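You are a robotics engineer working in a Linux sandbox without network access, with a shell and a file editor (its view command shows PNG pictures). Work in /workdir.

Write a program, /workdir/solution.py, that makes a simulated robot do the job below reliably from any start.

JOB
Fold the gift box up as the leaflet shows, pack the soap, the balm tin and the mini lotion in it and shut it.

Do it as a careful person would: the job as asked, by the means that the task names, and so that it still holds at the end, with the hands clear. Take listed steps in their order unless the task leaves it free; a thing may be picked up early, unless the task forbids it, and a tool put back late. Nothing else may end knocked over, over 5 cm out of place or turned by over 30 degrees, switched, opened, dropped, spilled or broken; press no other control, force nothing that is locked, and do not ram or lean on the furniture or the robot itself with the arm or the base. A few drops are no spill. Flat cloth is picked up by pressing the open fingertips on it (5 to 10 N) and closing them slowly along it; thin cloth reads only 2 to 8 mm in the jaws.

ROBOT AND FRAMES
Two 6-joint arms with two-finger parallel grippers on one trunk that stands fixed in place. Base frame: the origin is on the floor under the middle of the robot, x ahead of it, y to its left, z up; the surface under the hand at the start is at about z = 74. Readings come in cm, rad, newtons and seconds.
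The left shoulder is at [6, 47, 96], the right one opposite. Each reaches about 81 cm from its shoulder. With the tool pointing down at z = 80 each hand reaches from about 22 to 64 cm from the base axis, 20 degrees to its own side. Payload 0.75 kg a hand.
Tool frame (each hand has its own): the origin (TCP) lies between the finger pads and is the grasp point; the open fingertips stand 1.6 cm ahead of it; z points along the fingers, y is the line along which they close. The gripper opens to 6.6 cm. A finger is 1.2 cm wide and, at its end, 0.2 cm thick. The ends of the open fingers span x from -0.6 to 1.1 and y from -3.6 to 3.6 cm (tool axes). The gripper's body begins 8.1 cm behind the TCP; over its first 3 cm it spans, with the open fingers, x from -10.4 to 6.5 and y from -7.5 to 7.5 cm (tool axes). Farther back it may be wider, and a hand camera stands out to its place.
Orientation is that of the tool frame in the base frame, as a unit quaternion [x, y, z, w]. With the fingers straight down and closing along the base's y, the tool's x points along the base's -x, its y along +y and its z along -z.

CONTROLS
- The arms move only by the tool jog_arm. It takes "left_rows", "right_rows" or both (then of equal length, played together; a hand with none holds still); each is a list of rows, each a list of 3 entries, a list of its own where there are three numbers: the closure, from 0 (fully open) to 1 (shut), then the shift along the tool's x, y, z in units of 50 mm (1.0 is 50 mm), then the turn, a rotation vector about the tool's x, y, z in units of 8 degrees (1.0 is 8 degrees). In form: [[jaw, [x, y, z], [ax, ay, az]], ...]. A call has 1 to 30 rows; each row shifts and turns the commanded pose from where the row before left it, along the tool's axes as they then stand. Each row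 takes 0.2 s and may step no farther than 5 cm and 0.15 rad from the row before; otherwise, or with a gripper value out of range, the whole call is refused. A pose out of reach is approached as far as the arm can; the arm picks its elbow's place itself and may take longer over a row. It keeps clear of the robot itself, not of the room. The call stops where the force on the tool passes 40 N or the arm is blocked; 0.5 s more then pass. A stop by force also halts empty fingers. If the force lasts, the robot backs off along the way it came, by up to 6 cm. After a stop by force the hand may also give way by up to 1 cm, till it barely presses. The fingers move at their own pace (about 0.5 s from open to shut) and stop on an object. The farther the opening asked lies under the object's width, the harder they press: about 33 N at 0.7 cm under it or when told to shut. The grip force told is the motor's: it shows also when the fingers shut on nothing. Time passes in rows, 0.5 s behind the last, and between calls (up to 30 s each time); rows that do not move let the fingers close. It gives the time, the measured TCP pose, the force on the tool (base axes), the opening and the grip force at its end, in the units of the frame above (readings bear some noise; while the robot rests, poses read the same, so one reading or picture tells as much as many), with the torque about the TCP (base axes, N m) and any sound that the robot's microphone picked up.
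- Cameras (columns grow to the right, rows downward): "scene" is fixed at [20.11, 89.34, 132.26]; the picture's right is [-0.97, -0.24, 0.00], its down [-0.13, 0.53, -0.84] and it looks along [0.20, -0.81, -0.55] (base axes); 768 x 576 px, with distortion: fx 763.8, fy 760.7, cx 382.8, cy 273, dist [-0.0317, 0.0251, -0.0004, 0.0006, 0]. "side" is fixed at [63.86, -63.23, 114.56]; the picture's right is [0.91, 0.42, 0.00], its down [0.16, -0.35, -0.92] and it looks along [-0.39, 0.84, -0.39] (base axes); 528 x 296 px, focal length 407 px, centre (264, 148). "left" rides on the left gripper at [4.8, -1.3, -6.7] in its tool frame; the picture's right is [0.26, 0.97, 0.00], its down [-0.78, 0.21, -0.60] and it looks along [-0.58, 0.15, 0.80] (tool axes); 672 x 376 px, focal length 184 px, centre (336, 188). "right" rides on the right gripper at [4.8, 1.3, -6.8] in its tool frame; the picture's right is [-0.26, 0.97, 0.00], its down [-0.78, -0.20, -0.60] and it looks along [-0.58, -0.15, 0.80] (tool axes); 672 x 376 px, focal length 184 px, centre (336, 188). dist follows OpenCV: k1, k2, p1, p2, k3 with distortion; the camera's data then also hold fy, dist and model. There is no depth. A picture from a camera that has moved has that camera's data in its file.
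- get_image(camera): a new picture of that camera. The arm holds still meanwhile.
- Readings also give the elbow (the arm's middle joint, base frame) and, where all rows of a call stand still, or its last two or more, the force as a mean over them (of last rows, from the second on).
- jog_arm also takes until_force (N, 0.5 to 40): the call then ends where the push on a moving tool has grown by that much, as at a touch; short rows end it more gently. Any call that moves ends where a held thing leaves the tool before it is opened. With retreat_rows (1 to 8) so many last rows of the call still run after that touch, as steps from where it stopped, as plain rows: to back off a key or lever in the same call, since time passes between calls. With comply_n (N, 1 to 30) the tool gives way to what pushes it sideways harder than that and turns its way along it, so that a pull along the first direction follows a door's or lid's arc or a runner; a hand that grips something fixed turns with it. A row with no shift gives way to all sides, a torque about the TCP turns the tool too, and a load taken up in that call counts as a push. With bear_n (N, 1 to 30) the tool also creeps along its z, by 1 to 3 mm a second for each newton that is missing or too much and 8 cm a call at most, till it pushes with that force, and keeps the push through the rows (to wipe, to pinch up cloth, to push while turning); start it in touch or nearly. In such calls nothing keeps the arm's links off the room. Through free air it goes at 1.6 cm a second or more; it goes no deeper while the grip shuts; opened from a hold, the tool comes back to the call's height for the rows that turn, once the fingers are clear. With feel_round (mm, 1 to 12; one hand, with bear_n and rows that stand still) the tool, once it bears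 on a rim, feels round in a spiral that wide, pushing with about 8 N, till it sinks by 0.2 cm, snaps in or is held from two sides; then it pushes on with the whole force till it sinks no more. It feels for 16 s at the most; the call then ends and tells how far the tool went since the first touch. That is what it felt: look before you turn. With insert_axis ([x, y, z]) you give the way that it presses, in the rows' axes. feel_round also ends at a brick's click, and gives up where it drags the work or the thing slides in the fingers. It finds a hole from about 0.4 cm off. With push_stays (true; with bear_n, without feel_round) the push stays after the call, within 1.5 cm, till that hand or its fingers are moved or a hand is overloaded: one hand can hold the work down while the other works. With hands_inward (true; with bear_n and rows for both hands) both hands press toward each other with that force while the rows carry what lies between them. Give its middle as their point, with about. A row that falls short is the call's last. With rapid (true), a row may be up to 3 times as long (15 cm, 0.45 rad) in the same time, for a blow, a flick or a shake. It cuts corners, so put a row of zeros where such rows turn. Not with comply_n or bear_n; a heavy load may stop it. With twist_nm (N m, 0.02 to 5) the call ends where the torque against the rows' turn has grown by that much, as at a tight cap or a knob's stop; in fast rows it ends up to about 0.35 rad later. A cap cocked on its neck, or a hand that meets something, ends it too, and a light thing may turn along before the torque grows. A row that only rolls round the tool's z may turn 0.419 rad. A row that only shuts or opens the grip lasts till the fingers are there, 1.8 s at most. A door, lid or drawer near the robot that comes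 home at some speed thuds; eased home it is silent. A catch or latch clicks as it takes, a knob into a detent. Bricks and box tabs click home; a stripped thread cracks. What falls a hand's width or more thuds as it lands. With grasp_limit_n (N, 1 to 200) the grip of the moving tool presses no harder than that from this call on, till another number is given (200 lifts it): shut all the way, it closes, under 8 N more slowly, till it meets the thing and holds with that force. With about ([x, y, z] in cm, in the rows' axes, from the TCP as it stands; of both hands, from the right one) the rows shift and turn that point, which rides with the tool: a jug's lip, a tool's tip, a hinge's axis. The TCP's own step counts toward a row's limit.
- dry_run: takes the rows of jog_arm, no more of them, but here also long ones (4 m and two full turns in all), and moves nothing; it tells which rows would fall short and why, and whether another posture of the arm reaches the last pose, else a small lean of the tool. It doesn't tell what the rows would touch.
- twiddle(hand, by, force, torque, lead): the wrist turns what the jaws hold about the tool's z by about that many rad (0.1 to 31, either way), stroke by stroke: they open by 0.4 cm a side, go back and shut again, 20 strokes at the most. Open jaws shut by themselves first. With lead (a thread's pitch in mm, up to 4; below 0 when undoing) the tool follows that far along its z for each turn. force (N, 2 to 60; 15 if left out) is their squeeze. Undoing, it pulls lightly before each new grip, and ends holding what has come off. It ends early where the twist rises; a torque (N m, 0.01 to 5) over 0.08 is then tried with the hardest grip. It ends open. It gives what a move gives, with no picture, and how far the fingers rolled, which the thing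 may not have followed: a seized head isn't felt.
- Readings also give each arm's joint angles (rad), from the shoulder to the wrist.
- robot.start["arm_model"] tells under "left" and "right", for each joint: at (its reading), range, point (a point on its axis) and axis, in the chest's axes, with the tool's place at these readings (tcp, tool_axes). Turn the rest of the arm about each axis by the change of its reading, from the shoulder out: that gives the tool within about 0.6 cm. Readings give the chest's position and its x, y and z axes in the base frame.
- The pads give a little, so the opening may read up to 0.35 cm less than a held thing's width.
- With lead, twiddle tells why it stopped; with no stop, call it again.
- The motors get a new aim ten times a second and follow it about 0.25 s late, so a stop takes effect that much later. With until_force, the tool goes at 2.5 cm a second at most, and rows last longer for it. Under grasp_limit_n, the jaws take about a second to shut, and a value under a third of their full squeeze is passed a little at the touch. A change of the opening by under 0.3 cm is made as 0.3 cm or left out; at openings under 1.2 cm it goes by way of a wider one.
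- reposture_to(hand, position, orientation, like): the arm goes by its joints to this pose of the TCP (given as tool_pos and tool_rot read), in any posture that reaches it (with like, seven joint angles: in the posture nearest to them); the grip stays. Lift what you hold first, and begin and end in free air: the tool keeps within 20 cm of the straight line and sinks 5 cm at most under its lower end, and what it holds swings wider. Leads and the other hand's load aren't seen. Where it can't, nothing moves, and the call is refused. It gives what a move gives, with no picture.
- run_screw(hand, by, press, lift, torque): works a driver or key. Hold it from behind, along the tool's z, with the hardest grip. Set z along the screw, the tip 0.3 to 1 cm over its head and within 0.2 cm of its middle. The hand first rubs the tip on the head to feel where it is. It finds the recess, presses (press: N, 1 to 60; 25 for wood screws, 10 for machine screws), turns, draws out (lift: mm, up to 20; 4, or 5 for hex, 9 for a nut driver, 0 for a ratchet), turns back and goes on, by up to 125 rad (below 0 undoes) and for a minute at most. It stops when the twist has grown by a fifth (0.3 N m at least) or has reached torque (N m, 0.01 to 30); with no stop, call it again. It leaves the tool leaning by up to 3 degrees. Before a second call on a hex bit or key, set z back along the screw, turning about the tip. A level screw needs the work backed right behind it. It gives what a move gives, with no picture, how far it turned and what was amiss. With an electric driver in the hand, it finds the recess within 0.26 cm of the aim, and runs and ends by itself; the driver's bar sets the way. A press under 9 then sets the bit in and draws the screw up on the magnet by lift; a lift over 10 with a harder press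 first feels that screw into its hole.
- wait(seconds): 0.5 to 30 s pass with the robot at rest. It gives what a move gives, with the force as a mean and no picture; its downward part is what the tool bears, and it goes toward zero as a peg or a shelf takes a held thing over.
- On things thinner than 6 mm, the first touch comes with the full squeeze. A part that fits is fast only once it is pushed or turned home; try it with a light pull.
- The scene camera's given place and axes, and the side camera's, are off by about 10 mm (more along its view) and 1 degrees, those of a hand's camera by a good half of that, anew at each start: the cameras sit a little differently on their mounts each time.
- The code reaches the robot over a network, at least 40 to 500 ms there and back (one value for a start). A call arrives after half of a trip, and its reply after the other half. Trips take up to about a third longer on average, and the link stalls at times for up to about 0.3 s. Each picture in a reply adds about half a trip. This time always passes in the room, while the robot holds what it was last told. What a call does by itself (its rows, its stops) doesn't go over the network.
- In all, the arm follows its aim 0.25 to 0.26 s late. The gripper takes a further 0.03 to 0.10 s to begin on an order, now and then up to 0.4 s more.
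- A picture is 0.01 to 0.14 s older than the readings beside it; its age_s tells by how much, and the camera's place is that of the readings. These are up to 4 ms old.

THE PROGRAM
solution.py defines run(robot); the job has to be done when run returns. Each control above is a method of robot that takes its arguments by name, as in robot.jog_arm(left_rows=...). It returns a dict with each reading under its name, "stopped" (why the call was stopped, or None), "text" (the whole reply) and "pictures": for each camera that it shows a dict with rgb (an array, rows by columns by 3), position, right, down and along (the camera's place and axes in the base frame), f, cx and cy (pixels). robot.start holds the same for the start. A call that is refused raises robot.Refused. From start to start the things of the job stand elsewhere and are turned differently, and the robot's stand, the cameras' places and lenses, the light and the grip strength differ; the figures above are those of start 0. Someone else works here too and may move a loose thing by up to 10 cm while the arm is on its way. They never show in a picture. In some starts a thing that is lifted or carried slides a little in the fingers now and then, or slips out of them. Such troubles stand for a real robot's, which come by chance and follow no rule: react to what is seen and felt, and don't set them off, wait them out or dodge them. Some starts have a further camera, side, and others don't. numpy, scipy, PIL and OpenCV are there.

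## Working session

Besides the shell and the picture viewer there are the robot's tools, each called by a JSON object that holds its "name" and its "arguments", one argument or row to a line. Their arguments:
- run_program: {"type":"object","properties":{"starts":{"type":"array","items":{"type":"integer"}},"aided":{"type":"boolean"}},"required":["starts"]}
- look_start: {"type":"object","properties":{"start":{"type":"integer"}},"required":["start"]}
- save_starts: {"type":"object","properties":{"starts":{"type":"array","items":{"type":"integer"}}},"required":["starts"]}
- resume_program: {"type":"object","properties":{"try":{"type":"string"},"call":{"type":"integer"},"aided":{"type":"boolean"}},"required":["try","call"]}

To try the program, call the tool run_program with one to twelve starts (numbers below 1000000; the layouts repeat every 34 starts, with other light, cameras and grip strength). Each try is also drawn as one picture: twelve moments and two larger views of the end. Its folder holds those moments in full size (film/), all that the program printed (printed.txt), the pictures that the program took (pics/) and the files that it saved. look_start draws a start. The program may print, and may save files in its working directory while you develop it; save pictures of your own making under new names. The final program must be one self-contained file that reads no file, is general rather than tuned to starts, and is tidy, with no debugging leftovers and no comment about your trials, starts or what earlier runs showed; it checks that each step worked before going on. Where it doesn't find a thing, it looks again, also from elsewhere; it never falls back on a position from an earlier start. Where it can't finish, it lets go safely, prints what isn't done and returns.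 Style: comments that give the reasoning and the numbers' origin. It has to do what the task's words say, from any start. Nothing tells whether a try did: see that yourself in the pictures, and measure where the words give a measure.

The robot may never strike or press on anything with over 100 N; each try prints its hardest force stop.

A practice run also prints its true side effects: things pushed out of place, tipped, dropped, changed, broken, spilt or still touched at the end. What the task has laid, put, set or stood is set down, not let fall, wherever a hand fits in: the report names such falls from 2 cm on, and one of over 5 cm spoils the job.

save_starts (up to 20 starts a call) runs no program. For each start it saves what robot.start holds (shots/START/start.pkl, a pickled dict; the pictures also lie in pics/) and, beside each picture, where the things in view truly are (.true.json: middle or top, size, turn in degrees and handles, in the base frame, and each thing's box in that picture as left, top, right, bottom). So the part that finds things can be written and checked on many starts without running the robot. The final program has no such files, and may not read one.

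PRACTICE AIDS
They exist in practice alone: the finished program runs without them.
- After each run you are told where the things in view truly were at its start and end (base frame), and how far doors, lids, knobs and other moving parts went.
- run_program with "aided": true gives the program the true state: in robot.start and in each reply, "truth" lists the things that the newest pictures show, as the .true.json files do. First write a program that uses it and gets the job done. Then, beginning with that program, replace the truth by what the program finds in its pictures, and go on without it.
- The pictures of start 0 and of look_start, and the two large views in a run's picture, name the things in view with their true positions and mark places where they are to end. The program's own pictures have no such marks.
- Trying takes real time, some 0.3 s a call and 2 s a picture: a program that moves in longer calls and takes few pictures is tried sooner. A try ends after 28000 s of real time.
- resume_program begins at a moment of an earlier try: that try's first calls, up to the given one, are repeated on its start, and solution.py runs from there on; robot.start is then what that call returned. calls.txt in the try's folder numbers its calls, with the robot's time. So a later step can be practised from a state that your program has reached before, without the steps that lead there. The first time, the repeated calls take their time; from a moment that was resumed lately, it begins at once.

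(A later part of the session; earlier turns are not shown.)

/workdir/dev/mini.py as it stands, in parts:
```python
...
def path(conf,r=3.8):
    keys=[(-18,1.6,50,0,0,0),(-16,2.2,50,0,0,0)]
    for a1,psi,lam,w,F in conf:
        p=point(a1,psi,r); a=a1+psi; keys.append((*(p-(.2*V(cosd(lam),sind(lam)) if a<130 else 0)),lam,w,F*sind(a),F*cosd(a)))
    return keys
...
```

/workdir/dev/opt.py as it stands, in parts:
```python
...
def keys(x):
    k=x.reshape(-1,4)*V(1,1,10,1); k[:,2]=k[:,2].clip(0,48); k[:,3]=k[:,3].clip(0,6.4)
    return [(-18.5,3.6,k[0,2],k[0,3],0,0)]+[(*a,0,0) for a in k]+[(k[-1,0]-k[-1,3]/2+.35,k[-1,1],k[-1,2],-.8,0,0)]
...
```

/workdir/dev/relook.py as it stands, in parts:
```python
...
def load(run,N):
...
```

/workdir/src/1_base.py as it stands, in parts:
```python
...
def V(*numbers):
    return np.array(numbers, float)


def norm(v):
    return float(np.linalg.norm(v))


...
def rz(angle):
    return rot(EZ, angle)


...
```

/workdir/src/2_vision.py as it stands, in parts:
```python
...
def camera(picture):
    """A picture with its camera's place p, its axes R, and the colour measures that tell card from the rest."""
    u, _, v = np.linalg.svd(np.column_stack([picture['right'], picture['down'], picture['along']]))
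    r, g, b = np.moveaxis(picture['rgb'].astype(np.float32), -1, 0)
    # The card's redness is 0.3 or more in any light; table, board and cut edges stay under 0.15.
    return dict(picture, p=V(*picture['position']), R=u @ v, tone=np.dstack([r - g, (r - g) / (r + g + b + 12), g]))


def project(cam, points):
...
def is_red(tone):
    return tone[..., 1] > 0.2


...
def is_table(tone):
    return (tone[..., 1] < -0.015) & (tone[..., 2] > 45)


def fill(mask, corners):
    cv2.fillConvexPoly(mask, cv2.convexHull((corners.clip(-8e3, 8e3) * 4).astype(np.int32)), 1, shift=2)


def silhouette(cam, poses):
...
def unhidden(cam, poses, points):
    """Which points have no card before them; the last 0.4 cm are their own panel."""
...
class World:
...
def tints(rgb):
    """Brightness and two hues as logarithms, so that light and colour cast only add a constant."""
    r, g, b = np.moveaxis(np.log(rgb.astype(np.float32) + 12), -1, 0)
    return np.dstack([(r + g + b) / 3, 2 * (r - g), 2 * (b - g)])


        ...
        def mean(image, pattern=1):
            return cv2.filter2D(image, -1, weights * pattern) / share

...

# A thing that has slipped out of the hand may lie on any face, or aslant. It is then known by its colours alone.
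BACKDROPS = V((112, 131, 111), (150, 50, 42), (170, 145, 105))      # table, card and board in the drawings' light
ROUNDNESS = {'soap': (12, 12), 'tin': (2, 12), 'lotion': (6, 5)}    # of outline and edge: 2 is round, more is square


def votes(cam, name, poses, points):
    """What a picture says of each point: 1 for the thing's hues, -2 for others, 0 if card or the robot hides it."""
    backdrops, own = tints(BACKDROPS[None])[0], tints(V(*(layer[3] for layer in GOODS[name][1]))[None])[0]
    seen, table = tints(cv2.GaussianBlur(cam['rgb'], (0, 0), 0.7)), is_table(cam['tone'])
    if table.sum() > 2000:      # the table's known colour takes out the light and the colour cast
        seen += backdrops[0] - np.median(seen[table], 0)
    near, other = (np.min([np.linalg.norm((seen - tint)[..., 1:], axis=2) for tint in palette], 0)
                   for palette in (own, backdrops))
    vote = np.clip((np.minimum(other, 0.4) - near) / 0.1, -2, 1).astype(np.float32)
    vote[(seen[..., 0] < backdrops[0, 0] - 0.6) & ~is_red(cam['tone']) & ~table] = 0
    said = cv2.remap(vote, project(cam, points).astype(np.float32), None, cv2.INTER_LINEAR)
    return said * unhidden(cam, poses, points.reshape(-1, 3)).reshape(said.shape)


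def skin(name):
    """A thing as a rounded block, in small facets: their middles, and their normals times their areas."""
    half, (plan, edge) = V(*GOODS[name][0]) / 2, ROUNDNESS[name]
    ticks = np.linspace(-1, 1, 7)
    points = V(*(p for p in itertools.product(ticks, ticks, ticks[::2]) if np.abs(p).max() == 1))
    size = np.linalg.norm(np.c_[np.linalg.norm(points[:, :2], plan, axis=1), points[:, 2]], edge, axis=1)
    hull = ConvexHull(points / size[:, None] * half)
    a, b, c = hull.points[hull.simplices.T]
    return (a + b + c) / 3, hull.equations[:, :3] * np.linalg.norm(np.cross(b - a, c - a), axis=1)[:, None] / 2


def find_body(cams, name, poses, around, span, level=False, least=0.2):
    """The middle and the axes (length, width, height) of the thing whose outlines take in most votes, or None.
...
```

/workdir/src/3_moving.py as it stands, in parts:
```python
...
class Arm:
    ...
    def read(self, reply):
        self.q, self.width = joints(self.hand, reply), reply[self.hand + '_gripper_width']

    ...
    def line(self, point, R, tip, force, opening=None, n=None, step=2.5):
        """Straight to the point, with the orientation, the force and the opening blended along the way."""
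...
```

```bash
cd /workdir && dev/pk | head -90
```

```text
-- #227 t=559 pack soap
-- #227 t=559 try: the box does not stay in place
#254 set_down<carry r -7.7,-14.0,0.7
DROP soap 0.45 -5.4,-7.0,6.9
#286 BODY soap n5 sc 0.88 34.5,4.6,76.7 T90 | 34.4,4.3,76.4 T90
RAKE soap 2 -7.3,-11.1,2.7
#308 BODY soap n5 sc 0.95 34.7,0.9,75.3 T1 | 34.4,0.7,75.1 T180
#312 BODY soap n1 sc 1.00 34.6,0.7,75.3 T0 | 34.4,0.7,75.1 T180
#321 set_down<carry l -3.2,-1.3,1.1
#325 BODY soap n1 sc 0.97 36.4,14.9,75.4 T0 | 36.2,14.8,75.4 T180
-- #325 t=730 pack tin
#344 set_down<carry r -7.9,-13.9,0.5
DROP tin 0.62 0.9,-4.9,6.9
#373 BODY tin n4 sc 0.08 40.8,11.8,78.3 T79 | 40.6,12.2,78.6 T68
RAKE tin 1 1.7,-8.4,1.2
#404 BODY tin n5 sc 0.37 49.4,-3.7,77.3 T75 | 40.5,12.5,78.6 T69
RAKE tin 2 4.9,-22.9,3.3
#421 BODY tin n4 sc 0.32 50.0,-4.4,76.4 T57 | 40.5,12.5,78.6 T69
#430 BODY tin n1 sc 0.10 50.1,-3.5,76.4 T0 | 40.5,12.5,78.6 T69
#440 BODY tin n4 sc 0.35 49.7,-4.1,77.0 T56 | 40.5,12.5,78.6 T69
#449 BODY tin n1 sc 0.02 49.8,-3.6,77.0 T0 | 40.5,12.5,78.6 T69
#459 BODY tin n4 sc 0.30 49.9,-4.3,76.9 T56 | 40.5,12.5,78.6 T69
#468 BODY tin n1 sc 0.03 49.7,-3.6,76.9 T0 | 40.5,12.5,78.6 T69
#478 BODY tin n4 sc 0.30 49.9,-4.2,76.8 T56 | 40.5,12.5,78.6 T69
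#487 BODY tin n1 sc 0.04 49.8,-3.7,76.8 T0 | 40.5,12.5,78.6 T69
#497 BODY tin n4 sc 0.31 50.0,-4.8,77.4 T62 | 40.5,12.5,78.6 T69
RAKE tin 2 5.2,-24.0,3.3
#514 BODY tin n4 sc 0.36 50.1,-4.4,76.4 T56 | 40.5,12.5,78.6 T69
#523 BODY tin n1 sc 0.09 50.1,-3.6,76.4 T0 | 40.5,12.5,78.6 T69
#533 BODY tin n4 sc 0.31 50.0,-4.1,76.7 T56 | 40.5,12.5,78.6 T69
#542 BODY tin n1 sc 0.04 49.8,-3.6,76.7 T0 | 40.5,12.5,78.6 T69
#552 BODY tin n4 sc 0.33 49.9,-4.4,76.7 T59 | 40.5,12.5,78.6 T69
#561 BODY tin n1 sc 0.03 50.0,-3.6,76.7 T0 | 40.5,12.5,78.6 T69
#571 BODY tin n4 sc 0.31 49.9,-4.5,77.3 T69 | 40.5,12.5,78.6 T69
RAKE tin 2 5.2,-23.8,3.3
#588 BODY tin n4 sc 0.32 50.0,-4.3,76.5 T55 | 40.5,12.5,78.6 T69
#597 BODY tin n1 sc 0.02 49.8,-3.5,76.5 T0 | 40.5,12.5,78.6 T69
#607 BODY tin n4 sc 0.30 50.0,-4.8,77.2 T56 | 40.5,12.5,78.6 T69
#616 BODY tin n1 sc 0.03 50.3,-3.9,77.2 T0 | 40.5,12.5,78.6 T69
-- #616 t=1208 pack lotion
#635 set_down<carry r -7.7,-14.3,0.6
DROP lotion 0.6 -2.0,-1.6,6.9
#665 BODY lotion n4 sc 0.80 38.5,14.6,77.4 T5 | 38.1,14.7,77.6 T0
#669 BODY lotion n1 sc 0.91 38.2,14.8,77.4 T0 | 38.1,14.7,77.6 T0
#678 set_down<carry l 0.5,3.9,1.1
#684 BODY soap n1 sc 0.98 35.9,14.9,75.4 T0 | 36.1,14.8,75.4 T180
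#684 BODY tin n1 sc 0.00 49.0,-5.0,75.3 T0 | 46.0,14.1,76.7 T87
-- #684 t=1318 pack tin
#694 BODY tin n4 sc -0.13 56.6,4.9,82.2 T68 | 46.0,14.1,76.7 T87
#738 BODY tin n5 sc -0.78 27.6,9.7,82.2 T68 | 46.0,14.1,76.7 T87
#748 BODY tin n4 sc 0.08 37.6,20.7,75.9 T53 | 46.0,14.1,76.7 T87
#758 BODY tin n4 sc -0.51 21.2,-26.8,80.8 T74 | 46.0,14.1,76.7 T87
#766 BODY tin n3 sc -0.12 36.4,22.5,76.4 T86 | 46.0,14.1,76.7 T87
#774 BODY tin n3 sc 0.87 35.5,-43.9,83.5 T4 | 46.0,14.1,76.7 T87
#783 BODY tin n1 sc -0.60 38.2,-41.7,83.5 T0 | 46.0,14.1,76.7 T87
#791 BODY tin n3 sc 1.00 45.3,-52.7,82.6 T34 | 46.0,14.1,76.7 T87
#800 BODY tin n1 sc -0.09 48.0,-53.9,82.6 T0 | 46.0,14.1,76.7 T87
#808 BODY tin n3 sc 1.00 53.0,-55.9,80.7 T40 | 46.0,14.1,76.7 T87
#817 BODY tin n1 sc 0.46 55.8,-57.0,80.7 T0 | 46.0,14.1,76.7 T87
#820 BODY tin n1 sc -0.57 57.4,-57.4,80.7 T0 | 46.0,14.1,76.7 T87
#828 BODY tin n3 sc 1.00 55.8,-51.5,82.5 T38 | 46.0,14.1,76.7 T87
#837 BODY tin n1 sc -0.42 57.6,-52.8,82.5 T0 | 46.0,14.1,76.7 T87
#845 BODY tin n3 sc 1.00 55.5,-55.4,82.0 T45 | 46.0,14.1,76.7 T87
#854 BODY tin n1 sc -0.34 56.8,-56.2,82.0 T0 | 46.0,14.1,76.7 T87
#862 BODY tin n3 sc 1.00 55.7,-51.0,82.5 T40 | 46.0,14.1,76.7 T87
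#871 BODY tin n1 sc -0.05 56.7,-52.1,82.5 T0 | 46.0,14.1,76.7 T87
#879 BODY tin n3 sc 1.00 55.7,-55.1,81.5 T44 | 46.0,14.1,76.7 T87
#888 BODY tin n1 sc -0.27 56.8,-55.7,81.5 T0 | 46.0,14.1,76.7 T87
#896 BODY tin n3 sc 0.99 55.5,-57.0,82.3 T42 | 46.0,14.1,76.7 T87
#905 BODY tin n1 sc -0.36 56.8,-55.2,82.3 T0 | 46.0,14.1,76.7 T87
#913 BODY tin n3 sc 0.99 55.5,-51.2,82.5 T40 | 46.0,14.1,76.7 T87
#922 BODY tin n1 sc -0.24 57.0,-52.1,82.5 T0 | 46.0,14.1,76.7 T87
#930 BODY tin n3 sc 1.00 55.6,-55.4,82.4 T38 | 46.0,14.1,76.7 T87
#939 BODY tin n1 sc -0.19 56.6,-56.2,82.4 T0 | 46.0,14.1,76.7 T87
#947 BODY tin n3 sc 1.00 55.6,-51.0,82.4 T39 | 46.0,14.1,76.7 T87
#956 BODY tin n1 sc -0.35 57.0,-52.5,82.4 T0 | 46.0,14.1,76.7 T87
#964 BODY tin n3 sc 1.00 55.6,-55.0,82.3 T43 | 46.0,14.1,76.7 T87
#973 BODY tin n1 sc -0.25 57.0,-55.5,82.3 T0 | 46.0,14.1,76.7 T87
#975 BODY soap n1 sc 0.99 35.9,14.9,75.4 T0 | 36.1,14.8,75.4 T180
#975 BODY tin n1 sc 0.00 54.1,-55.0,75.3 T0 | 46.0,14.1,76.7 T87
-- #975 t=1757 pack tin
#983 BODY tin n3 sc 0.99 55.6,-50.3,82.4 T41 | 46.0,14.1,76.7 T87
#992 BODY tin n1 sc -0.19 56.7,-51.6,82.4 T0 | 46.0,14.1,76.7 T87
#1000 BODY tin n3 sc 1.00 55.6,-54.4,82.4 T42 | 46.0,14.1,76.7 T87
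#1009 BODY tin n1 sc -0.07 56.7,-54.8,82.4 T0 | 46.0,14.1,76.7 T87
#1017 BODY tin n3 sc 1.00 55.7,-57.1,82.0 T44 | 46.0,14.1,76.7 T87
#1026 BODY tin n1 sc -0.24 56.7,-55.5,82.0 T0 | 46.0,14.1,76.7 T87
#1034 BODY tin n3 sc 1.00 55.8,-52.3,82.4 T42 | 46.0,14.1,76.7 T87
#1043 BODY tin n1 sc -0.43 57.6,-53.5,82.4 T0 | 46.0,14.1,76.7 T87
#1051 BODY tin n3 sc 1.00 55.7,-55.6,82.3 T40 | 46.0,14.1,76.7 T87
```

```bash
cd /workdir && python3 dev/q/body.py 076_start146/b373.pkl 076_start146/b694.pkl 076_start146/b748.pkl 075_start146; cat dev/q/vm.py; ls runs/076_start146/b*.pkl | head -30
```

```text
076_start146/b373.pkl tin 4 score 0.08 err [ 0.18 -0.38 -0.3 ] tilt 79/68 yaw 76/8 z 4.6 4.1s
076_start146/b694.pkl tin 4 score -0.13 err [10.58 -9.13  5.46] tilt 68/87 yaw 98/0 z 2.7 4.1s
076_start146/b748.pkl tin 4 score 0.08 err [-8.49  6.61 -0.76] tilt 53/87 yaw 179/0 z 2.7 3.9s
075_start146/b286.pkl soap 5 score 0.88 err [-0.07  0.27  0.33] tilt 90/90 yaw 179/176 z 2.4 5.3s
075_start146/b305.pkl soap 5 score 0.89 err [ 0.28 -0.06  0.09] tilt 89/90 yaw 178/176 z 2.4 5.4s
075_start146/b324.pkl soap 5 score 0.96 err [ 0.01 -3.54 -1.13] tilt 1/90 yaw 176/176 z 2.4 5.5s
075_start146/b328.pkl soap 1 score 1.00 err [ 0.01 -3.54 -1.28] tilt 0/90 yaw 177/176 z 2.4 0.5s
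075_start146/b341.pkl soap 1 score 0.97 err [ 0.14  0.2  -0.04] tilt 0/180 yaw 11/14 z 1.4 0.5s
075_start146/b389.pkl tin 4 score 0.85 err [-0.16  0.18  0.56] tilt 19/180 yaw 30/37 z 1.0 4.0s
075_start146/b393.pkl tin 1 score 0.88 err [-0.01  0.08  0.52] tilt 0/180 yaw 2/37 z 1.0 0.5s
075_start146/b406.pkl tin 1 score 0.91 err [0.07 0.11 0.01] tilt 0/180 yaw 40/111 z 1.3 0.5s
075_start146/b455.pkl lotion 4 score 0.81 err [ 0.38 -0.03 -0.16] tilt 4/0 yaw 174/172 z 3.6 5.4s
075_start146/b472.pkl lotion 4 score 0.87 err [0.2  0.23 0.15] tilt 16/0 yaw 172/171 z 3.6 5.8s
075_start146/b489.pkl lotion 4 score 0.86 err [0.24 0.07 0.12] tilt 16/0 yaw 173/171 z 3.6 5.6s
075_start146/b506.pkl lotion 4 score 0.85 err [ 0.39  0.08 -0.15] tilt 7/0 yaw 171/170 z 3.6 5.7s
075_start146/b523.pkl lotion 4 score 0.86 err [0.24 0.12 0.09] tilt 18/0 yaw 174/170 z 3.6 5.6s
import sys,pickle,glob,cv2,time,numpy as np
exec(open('/workdir/src/1_base.py').read()+open('/workdir/src/2_vision.py').read())
d=pickle.load(open('/workdir/runs/'+sys.argv[1],'rb')); cams=[dict(c,tone=camera(dict(c,position=c['p']))['tone']) for c in d['cams']]; c=V(*d['T']['centre']); c[:2]-=d['t0'][:2]
A=[];B=[]
for cam in cams:
    im,cells=top_view(cam,cam['rgb'],c,5,0.05); v=votes(cam,d['name'],d['poses'],cells); A.append((255*(im[...,::-1]/255)**0.7).astype(np.uint8)); B.append(np.dstack([0*v,np.clip(v,0,1)*255,np.clip(-v/2,0,1)*255]).astype(np.uint8))
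cv2.imwrite('/tmp/v.png',np.vstack([np.hstack(A),np.hstack(B)]))
runs/076_start146/b1000.pkl
runs/076_start146/b1009.pkl
runs/076_start146/b1017.pkl
runs/076_start146/b1026.pkl
runs/076_start146/b1034.pkl
runs/076_start146/b1043.pkl
runs/076_start146/b1051.pkl
runs/076_start146/b1060.pkl
runs/076_start146/b1068.pkl
runs/076_start146/b1077.pkl
runs/076_start146/b1085.pkl
runs/076_start146/b1094.pkl
runs/076_start146/b1102.pkl
runs/076_start146/b1111.pkl
runs/076_start146/b1119.pkl
runs/076_start146/b1128.pkl
runs/076_start146/b1136.pkl
runs/076_start146/b1145.pkl
runs/076_start146/b1153.pkl
runs/076_start146/b1162.pkl
runs/076_start146/b1170.pkl
runs/076_start146/b1179.pkl
runs/076_start146/b1181.pkl
runs/076_start146/b286.pkl
runs/076_start146/b308.pkl
runs/076_start146/b312.pkl
runs/076_start146/b325.pkl
runs/076_start146/b373.pkl
runs/076_start146/b404.pkl
runs/076_start146/b421.pkl
```

```bash
cd /workdir && cat > dev/q/crop.py <<'EOF'
import sys,pickle,glob,cv2,numpy as np
exec(open('/workdir/src/1_base.py').read()+open('/workdir/src/2_vision.py').read())
rows=[]
for f in sys.argv[1:]:
    d=pickle.load(open('/workdir/runs/'+f,'rb')); T=d['T']; c=V(*T['centre']); c[:2]-=d['t0'][:2]; row=[]
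    for cam in d['cams'][:5]:
        im=cam['rgb'][...,::-1].copy(); u0=project(cam,c); k=130/(7.5*cam['f']/norm(c-cam['p']))
        row.append(cv2.warpAffine(im,V([k,0,120-k*u0[0]],[0,k,120-k*u0[1]]),(240,240),flags=cv2.INTER_CUBIC))
    rows.append(np.hstack(row+[np.zeros((240,240,3),np.uint8)]*(5-len(row))))
cv2.imwrite('/tmp/v.png',np.vstack(rows))
EOF
python3 dev/q/crop.py 076_start146/b373.pkl 076_start146/b404.pkl 076_start146/b748.pkl
```

```text
(no output)
```

View /tmp/v.png

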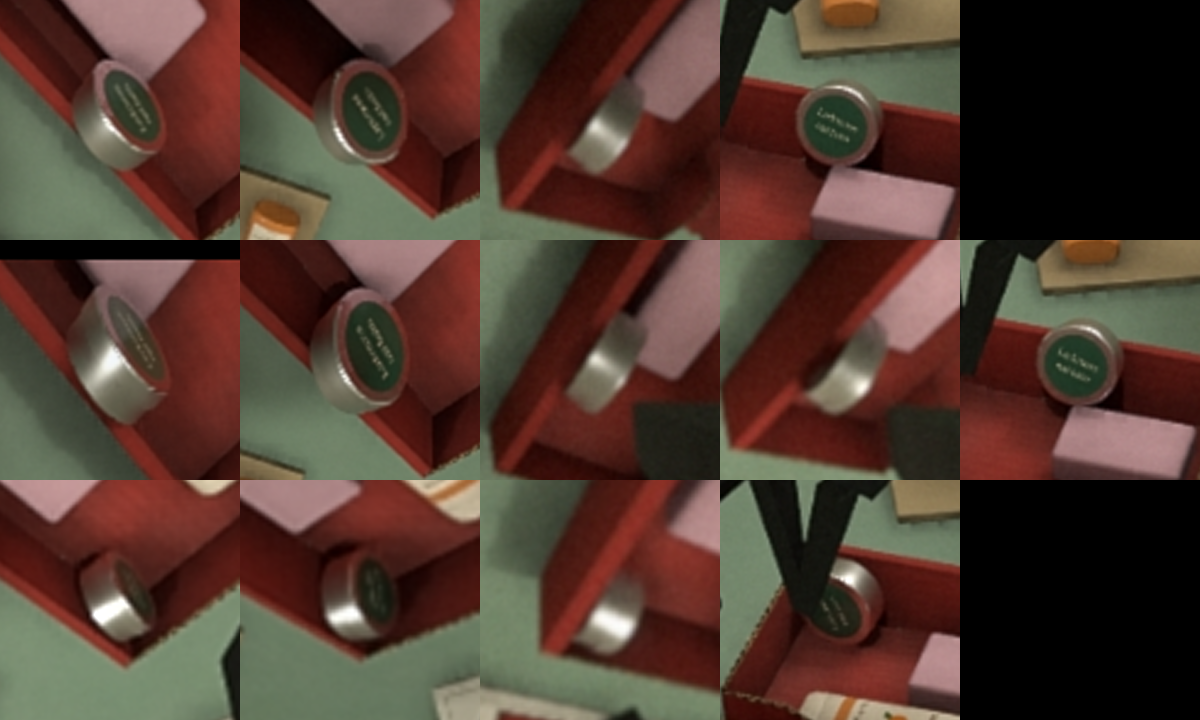

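```bash
cd /workdir && cat > /tmp/a.py <<'EOF'
import sys,pickle,glob,cv2,numpy as np
rows=[]
for f in ('b421','b783','b791'):
    d=pickle.load(open(f'/workdir/runs/076_start146/{f}.pkl','rb'))
    for c in d['cams'][-3:-1] if len(d['cams'])>1 else d['cams']:
        rows.append(cv2.resize(c['rgb'][...,::-1],(504,282)))
d=pickle.load(open(f'/workdir/runs/076_start146/b421.pkl','rb')); rows.append(cv2.resize(d['cams'][-1]['rgb'][...,::-1],(504,282)))
cv2.imwrite('/tmp/v.png',np.vstack([np.hstack(rows[:3]),np.hstack(rows[3:6])]))
EOF
python3 /tmp/a.py
```

```text
(no output)
```

View /tmp/v.png

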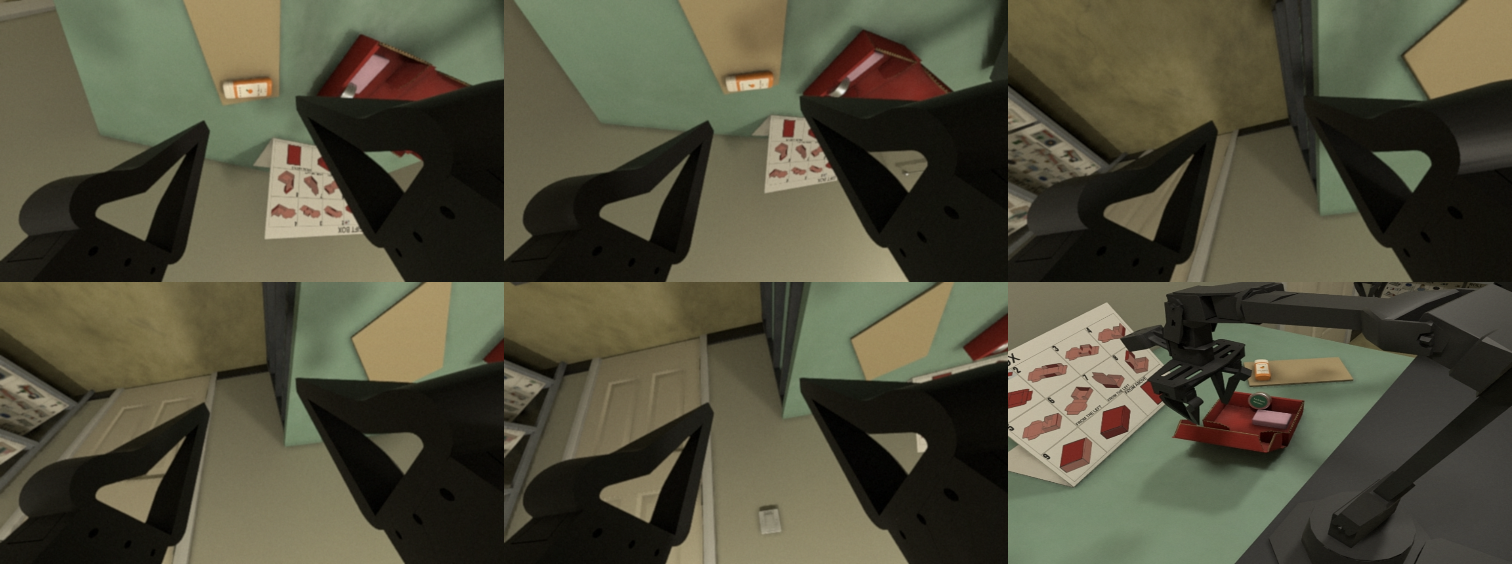

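```bash
cd /workdir && ls runs/*/g*.pkl | wc -l; ls runs/*/g*.pkl | cut -d/ -f2 | sort | uniq -c | awk '{printf "%s:%s ", $2,$1}'; du -sh runs; df -h /workdir | tail -1; python3 - <<'EOF'
import pickle,glob
f=sorted(glob.glob('/workdir/runs/076*/g*.pkl'))[20]; d=pickle.load(open(f,'rb')); print(d['T'], d['cam'].keys())
EOF
cat dev/q/hue.py; python3 -c "import matplotlib; print(matplotlib.__version__)"
```

```text
1254
058_start29:71 059_start29:34 060_start29:13 061_start29:11 062_start29:4 063_start29:26 064_start106:47 064_start108:50 064_start119:35 064_start121:42 067_start127:39 070_start136:43 071_start138:39 071_start141:35 071_start143:35 071_start144:35 071_start146:49 071_start147:35 071_start149:40 071_start150:35 074_start146:60 075_start146:102 076_start146:374 4.6G	runs
/dev/vda        252G  6.2G   76G   8% /
{'soap': {'name': 'soap', 'centre': [36.3, 15.0, 75.4], 'size': [7.5, 4.8, 2.2], 'yaw': -166.0, 'tilt': 180, 'foot_top_z': [74.3, 76.5]}, 'tin': {'name': 'balm tin', 'centre': [46.2, 14.3, 76.7], 'size': [4.9, 4.9, 2.0], 'yaw': 0.0, 'tilt': 87, 'foot_top_z': [73.4, 80.1]}, 'lotion': {'name': 'mini lotion', 'centre': [38.5, 21.2, 75.4], 'size': [3.8, 10.1, 2.2], 'yaw': -75.0, 'tilt': 0, 'foot_top_z': [74.2, 76.5]}} dict_keys(['position', 'right', 'down', 'along', 'f', 'cx', 'cy', 'age_s', 'rgb', 'p', 'R', 'name', 'told'])
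import sys,pickle,glob,cv2,numpy as np
exec(open('/workdir/src/1_base.py').read()+open('/workdir/src/2_vision.py').read())
np.set_printoptions(precision=2,suppress=True,linewidth=200)
H={}; acc={}
for r in sorted(glob.glob('/workdir/runs/071*')):
    for f in sorted(glob.glob(r+'/g*.pkl')):
        d=pickle.load(open(f,'rb')); cam=d['cam']; rgb=cv2.GaussianBlur(cam['rgb'],(0,0),0.8); t=tints(rgb); tone=camera(dict(cam,position=cam['p']))['tone']
        tb=is_table(tone)&(tone[...,1]<-0.03)
        if tb.sum()<3000: continue
        ref=np.median(t[tb],0); acc.setdefault('table abs',[]).append(ref); acc.setdefault('table',[]).extend((t[tb]-ref)[::500])
        rd=(tone[...,1]>0.27)&(tone[...,0]>15); acc.setdefault('card',[]).extend((t[rd]-ref)[::100])
        for n,T in d['T'].items():
            if not T or T.get('old') or T['tilt']: continue
            c=V(*T['centre']); c[:2]-=d['t0'][:2]; R=rz(T['yaw']+(90 if n=='lotion' else 0))
            for lab,p in {'soap':[('pink',(3.2,0,1.1)),('pink',(-3.2,0,1.1)),('s cream',(0,1.3,1.1))],'tin':[('silver',(2.15,0,1)),('silver',(-2.15,0,1)),('green',(0,1.3,1))],'lotion':[('end+',(4.3,0,1.1)),('end-',(-4.5,0,1.1))]}[n]+([('board',(0,3.2,-1.1))] if c[2]>75.7 and n=='soap' else []):
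                uv=project(cam,c+R@V(*p)).round().astype(int)
                if 0<=uv[0]<rgb.shape[1] and 0<=uv[1]<rgb.shape[0] and rgb[uv[1],uv[0]].max()>50 and cam['name']!='scene' and tone[uv[1],uv[0],1]<0.27: acc.setdefault(lab,[]).append(t[uv[1],uv[0]]-ref)
for k,v in acc.items(): print(k,len(v),*np.percentile(np.array(v),[10,50,90],axis=0).T)Traceback (most recent call last):
  File "<string>", line 1, in <module>
    import matplotlib; print(matplotlib.__version__)
    ^^^^^^^^^^^^^^^^^
ModuleNotFoundError: No module named 'matplotlib'
```

```bash
cd /workdir && cat > dev/q/scat.py <<'EOF'
import sys,pickle,glob,cv2,numpy as np
exec(open('/workdir/src/1_base.py').read()+open('/workdir/src/2_vision.py').read())
acc={}; rng=np.random.default_rng(0)
for f in sorted(glob.glob('/workdir/runs/0[67]*/g*.pkl')):
    if '076' in f and int(f.split('/g')[-1][:-4])>760: continue
    d=pickle.load(open(f,'rb')); cam=d['cam']; t=tints(cv2.GaussianBlur(cam['rgb'],(0,0),0.7)); tone=camera(dict(cam,position=cam['p']))['tone']; tb=is_table(tone)
    if tb.sum()<2000: continue
    t-=np.median(t[tb],0); add=lambda k,v,n: len(v) and acc.setdefault(k,[]).extend(v[rng.integers(len(v),size=n)])
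    add('table',t[tb],15); add('card',t[is_red(tone)&(tone[...,1]>0.27)],10)
    for n,T in d['T'].items():
        if not T or T.get('old'): continue
        c=V(*T['centre']); c[:2]-=d['t0'][:2]; R=rz(T['yaw']+(90 if n=='lotion' else 0)); flat=T['tilt'] in (0,180)
        if not flat and n!='tin': continue
        pts=skin(n)[0]@R.T*0.85 if flat else np.r_[np.eye(3),-np.eye(3)]*1.2
        if ((c-cam['p'])@cam['R'][:,2])<5: continue
        m=np.zeros(tb.shape,np.uint8); fill(m,project(cam,c+pts)); m=(m>0)&(cam['rgb'].max(2)>40)
        if m.sum()>30 and (is_red(tone)[m].mean()<0.3 or n=='lotion' and tone[m][:,2].mean()>80): add(n+('' if n!='tin' else ' up' if T['tilt']==0 else ' down' if flat else ' rim'),t[m],30)
pickle.dump(acc,open('/tmp/acc.pkl','wb'))
rows=[[],[]]
for k in ('table','tin up','tin down','tin rim','soap','lotion'):
    v=np.array(acc[k]); print(k,len(v))
    for r,(y,lo,hi) in enumerate(((2,-1.2,0.8),(0,-1.2,1))):
        H=np.histogram2d(v[:,y],v[:,1],bins=(60,60),range=((lo,hi),(-0.8,1.6)))[0][::-1]; im=cv2.resize((255*(H/H.max())**0.35).astype(np.uint8),(240,240),interpolation=cv2.INTER_NEAREST); im=cv2.cvtColor(im,cv2.COLOR_GRAY2BGR)
        for x in (0,0.5,1): cv2.line(im,(int((x+0.8)*100),0),(int((x+0.8)*100),240),(0,0,150),1)
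        for z in (-0.5,0,0.5): yy=int((hi-z)/(hi-lo)*240); cv2.line(im,(0,yy),(240,yy),(0,0,150),1)
        cv2.putText(im,k,(5,15),0,0.5,(0,255,255)); rows[r].append(im)
cv2.imwrite('/tmp/v.png',np.vstack([np.hstack(r) for r in rows]))
EOF
python3 dev/q/scat.py
```

```text
table 14625
tin up 16080
tin down 1680
tin rim 3660
soap 18210
lotion 22980
```

View /tmp/v.png

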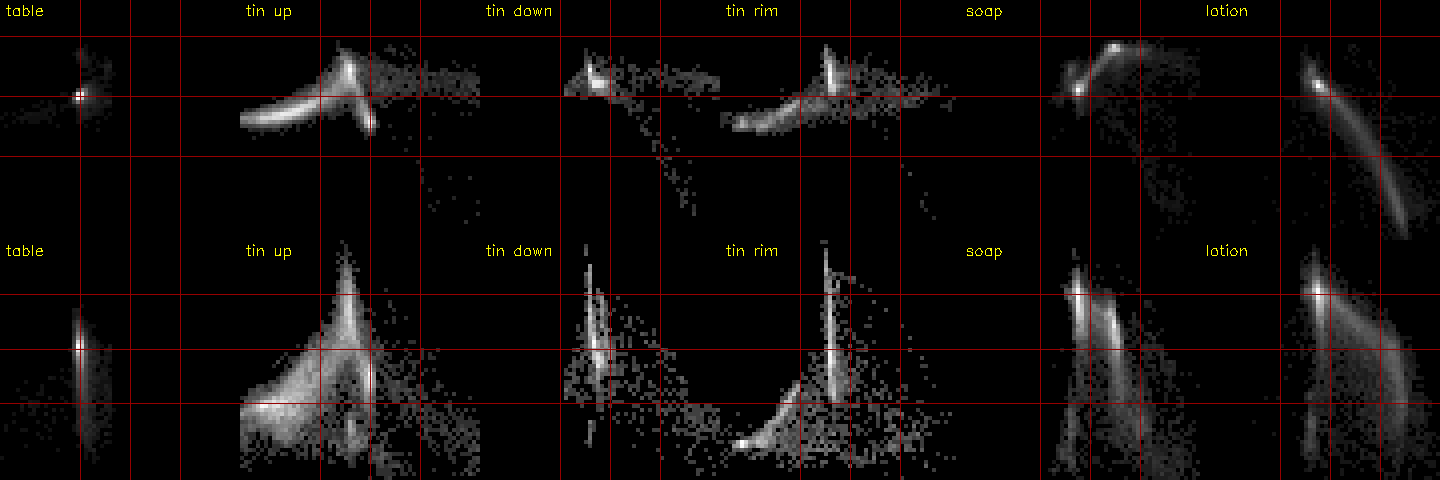

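```bash
cd /workdir && python3 - <<'EOF'
p='src/2_vision.py'; s=open(p).read()
i=s.index('# A thing that has slipped out of the hand'); j=s.index('def skin(name)')
s=s[:i]+'''# A thing that has slipped out of the hand may lie on any face, or aslant. It is then known by its colours alone.
COLOURS = {'table': (112, 131, 111), 'board': (170, 145, 105), 'card': (150, 50, 42), 'cream': (211, 202, 178),
           'pink': (178, 142, 150), 'orange': (195, 120, 62), 'peach': (217, 168, 120), 'metal': (140, 141, 131),
           'green': (45, 83, 60), 'greyish green': (66, 90, 72)}     # in the drawings' light
SHOWS = {'soap': ('pink', 'cream'), 'lotion': ('orange', 'peach', 'cream'), 'tin': ('metal', 'green', 'greyish green')}
ROUNDNESS = {'soap': (12, 12), 'tin': (2, 12), 'lotion': (6, 5)}    # of outline and edge: 2 is round, more is square


def votes(cam, name, poses, points):
    """What a picture says of each point: 1 for the thing's colours, -2 for others, 0 if card or the robot hides it."""
    palette = dict(zip(COLOURS, tints(V(*COLOURS.values())[None])[0]))
    seen, table = tints(cv2.GaussianBlur(cam['rgb'], (0, 0), 0.7)), is_table(cam['tone'])
    if table.sum() > 2000:      # the table's known colour takes out the light and the colour cast
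        seen += palette['table'] - np.median(seen[table], 0)
    # Brightness counts little, because of shadows; it is what tells metal from cream.
    off = {colour: np.linalg.norm((seen - tint) * (0.25, 1, 1), axis=2) for colour, tint in palette.items()}
    for colour in ('table', 'board'):
        off[colour] += cv2.erode(silhouette(cam, poses), np.ones((5, 5)))       # not to be seen through the card
    own = np.min([off.pop(colour) for colour in SHOWS[name]], 0)
    vote = np.clip((np.min(list(off.values()), 0).clip(0, 0.4) - own) / 0.1, -2, 1).astype(np.float32)
    vote[(seen[..., 0] < palette['table'][0] - 0.6) & ~is_red(cam['tone']) & ~table] = 0
    _, patch, stats, _ = cv2.connectedComponentsWithStats((vote > 0).astype(np.uint8))
    too_wide = stats[:, cv2.CC_STAT_AREA] > (12 * cam['f'] / norm(points.mean((0, 1)) - cam['p'])) ** 2
    vote[(vote > 0) & too_wide[patch]] = -2         # such as the room's floor, which is as grey as the tin
    said = cv2.remap(vote, project(cam, points).astype(np.float32), None, cv2.INTER_LINEAR)
    return said * unhidden(cam, poses, points.reshape(-1, 3)).reshape(said.shape)


'''+s[j:]
open(p,'w').write(s)
EOF
cat > dev/q/ev.py <<'EOF'
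"""ev.py GLOB..: find_body for every good in each saved multi-view set, against the truth"""
import sys,pickle,glob,cv2,time,os,numpy as np
from multiprocessing import Pool
cv2.setNumThreads(1)
exec(open('/workdir/src/1_base.py').read()+open('/workdir/src/2_vision.py').read())
if os.environ.get('X'): exec(open(os.environ['X']).read())
np.set_printoptions(precision=1,suppress=True,linewidth=200)
def one(f):
    d=pickle.load(open(f,'rb'))
    if len(d['cams'])<2: return ''
    cams=[dict(c,tone=camera(dict(c,position=c['p']))['tone']) for c in d['cams']]; g=f.replace('/b','/g'); out=f[14:].replace('_start','_').replace('.pkl','')
    Ts=pickle.load(open(g,'rb'))['T'] if os.path.exists(g) else {d['name']:d['T']}
    for n,T in Ts.items():
        if os.environ.get('N') and n!=os.environ['N']: continue
        c=V(*T['centre']); c[:2]-=d['t0'][:2]; m,R,sc=find_body(cams,n,d['poses'],d['around'],10,False,-9); there=abs(c-d['around'])[:2].max()<10; e=norm(m-c)
        out+=f" | {n[:3]} "+(f"OK {sc:5.2f} e{e:.1f} T{np.degrees(np.arccos(min(1,abs(R[2,2])))):2.0f}/{T['tilt']:<3d}" if e<1.5 else f"MISS {sc:5.2f} e{e:4.1f}   " if there else f"  -- {sc:5.2f}{'!' if sc>0.2 else ' '} e{e:4.1f}  ")
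    return out
with Pool(2) as p:
    for o in p.imap(one,sum((sorted(glob.glob('/workdir/runs/'+a)) for a in sys.argv[1:]),[])):
        if o: print(o,flush=True)
EOF
time OMP_NUM_THREADS=1 python3 dev/q/ev.py '074*/b*.pkl' '075*/b[23]*.pkl' '075*/b455.pkl' '076*/b[347]??.pkl' '076*/b6[69]?.pkl'
```

```text
074_146/b282 | soa OK  0.62 e0.3 T89/90  | tin   -- -0.50  e32.8   | lot   --  0.15  e 6.7  
074_146/b328 | soa OK  0.47 e0.4 T43/90  | tin OK  0.02 e0.4 T80/99  | lot   --  0.38! e 4.7  
074_146/b420 | soa OK  0.59 e0.4 T87/90  | tin OK -0.10 e1.1 T89/99  | lot OK  0.85 e0.1 T 1/3  
075_146/b286 | soa OK  0.71 e0.4 T90/90  | tin   -- -0.51  e30.6   | lot   --  0.49! e 4.2  
075_146/b305 | soa OK  0.71 e0.1 T90/90  | tin OK  0.30 e0.7 T34/0   | lot   --  0.26! e 2.5  
075_146/b324 | soa MISS  0.90 e 3.8    | tin OK  0.31 e0.4 T32/0   | lot   --  0.29! e 2.2  
075_146/b389 | soa OK  0.78 e0.3 T 5/180 | tin OK  0.39 e0.5 T28/180 | lot   --  0.16  e 6.4  
075_146/b455 | soa MISS  0.25 e 3.7    | tin MISS -0.05 e14.9    | lot OK  0.80 e0.1 T 1/0  
076_146/b308 | soa OK  0.90 e0.3 T 0/180 | tin OK  0.12 e1.0 T49/0   | lot   --  0.33! e 2.1  
076_146/b373 | soa OK  0.78 e0.3 T 4/180 | tin OK  0.06 e0.7 T77/68  | lot   --  0.15  e 6.6  
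076_146/b404 | soa OK  0.54 e0.3 T 4/180 | tin OK -0.06 e1.1 T78/69  | lot OK  0.74 e1.0 T 7/0  
076_146/b421 | soa   --  0.26! e25.8   | tin   -- -0.54  e17.4   | lot OK  0.85 e0.3 T 7/0  
076_146/b440 | soa   --  0.26! e25.8   | tin   -- -0.54  e17.9   | lot OK  0.84 e0.3 T 7/0  
076_146/b459 | soa   --  0.25! e25.7   | tin   -- -0.52  e17.7   | lot OK  0.82 e0.3 T14/0  
076_146/b478 | soa   --  0.27! e25.7   | tin   -- -0.53  e17.9   | lot OK  0.83 e0.3 T 5/0  
076_146/b497 | soa   --  0.27! e25.6   | tin   -- -0.50  e17.9   | lot OK  0.84 e0.4 T 7/0  
076_146/b738 | soa   --  0.03  e 3.3   | tin   -- -0.80  e19.7   | lot   -- -0.07  e35.3  
076_146/b748 | soa OK  0.82 e0.3 T 1/180 | tin   -- -0.01  e17.3   | lot OK  0.76 e0.2 T32/0  
076_146/b758 | soa   -- -0.26  e44.8   | tin   -- -0.55  e48.1   | lot   -- -0.00  e53.0  
076_146/b766 | soa   --  0.25! e 8.8   | tin   --  0.00  e20.9   | lot OK  0.64 e0.4 T28/0  
076_146/b774 | soa   --  0.00  e59.7   | tin   --  0.02  e52.9   | lot   --  0.00  e65.4  
076_146/b791 | soa   --  0.12  e47.9   | tin   --  0.04  e54.5   | lot   --  0.16  e53.2  
076_146/b665 | soa MISS  0.16 e 3.8    | tin OK -0.05 e0.3 T72/87  | lot OK  0.82 e0.5 T17/0  
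076_146/b694 | soa   -- -0.60  e29.2   | tin   -- -0.55  e15.1   | lot   -- -0.37  e26.7  
real	3m23.335s
user	6m19.866s
sys	0m15.696s
```

```bash
cd /workdir && cat > dev/q/vm.py <<'EOF'
import sys,pickle,glob,cv2,time,os,numpy as np
exec(open('/workdir/src/1_base.py').read()+open('/workdir/src/2_vision.py').read())
if os.environ.get('X'): exec(open(os.environ['X']).read())
rows=[]
for a in sys.argv[1:]:
    d=pickle.load(open('/workdir/runs/'+a,'rb')); cams=[dict(c,tone=camera(dict(c,position=c['p']))['tone']) for c in d['cams']]; c=V(*d['T']['centre']); c[:2]-=d['t0'][:2]
    A=[]
    for cam in cams:
        t=np.arange(-75,75)*0.055; x,y=np.meshgrid(t,t); cells=c+x[...,None]*cam['R'][:,0]+y[...,None]*cam['R'][:,1]
        im=cv2.remap(cam['rgb'],project(cam,cells).astype(np.float32),None,cv2.INTER_LINEAR); v=votes(cam,d['name'],d['poses'],cells); A.append((255*(im[...,::-1]/255)**0.7).astype(np.uint8)); A.append(np.dstack([0*v,np.clip(v,0,1)*255,np.clip(-v/2,0,1)*255]).astype(np.uint8))
    rows.append(np.hstack(A+[0*A[0]]*(10-len(A))))
cv2.imwrite('/tmp/v.png',np.vstack(rows))
EOF
python3 dev/q/vm.py 076_start146/b373.pkl 076_start146/b404.pkl 076_start146/b748.pkl 075_start146/b389.pkl 074_start146/b420.pkl
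```

```text
(no output)
```

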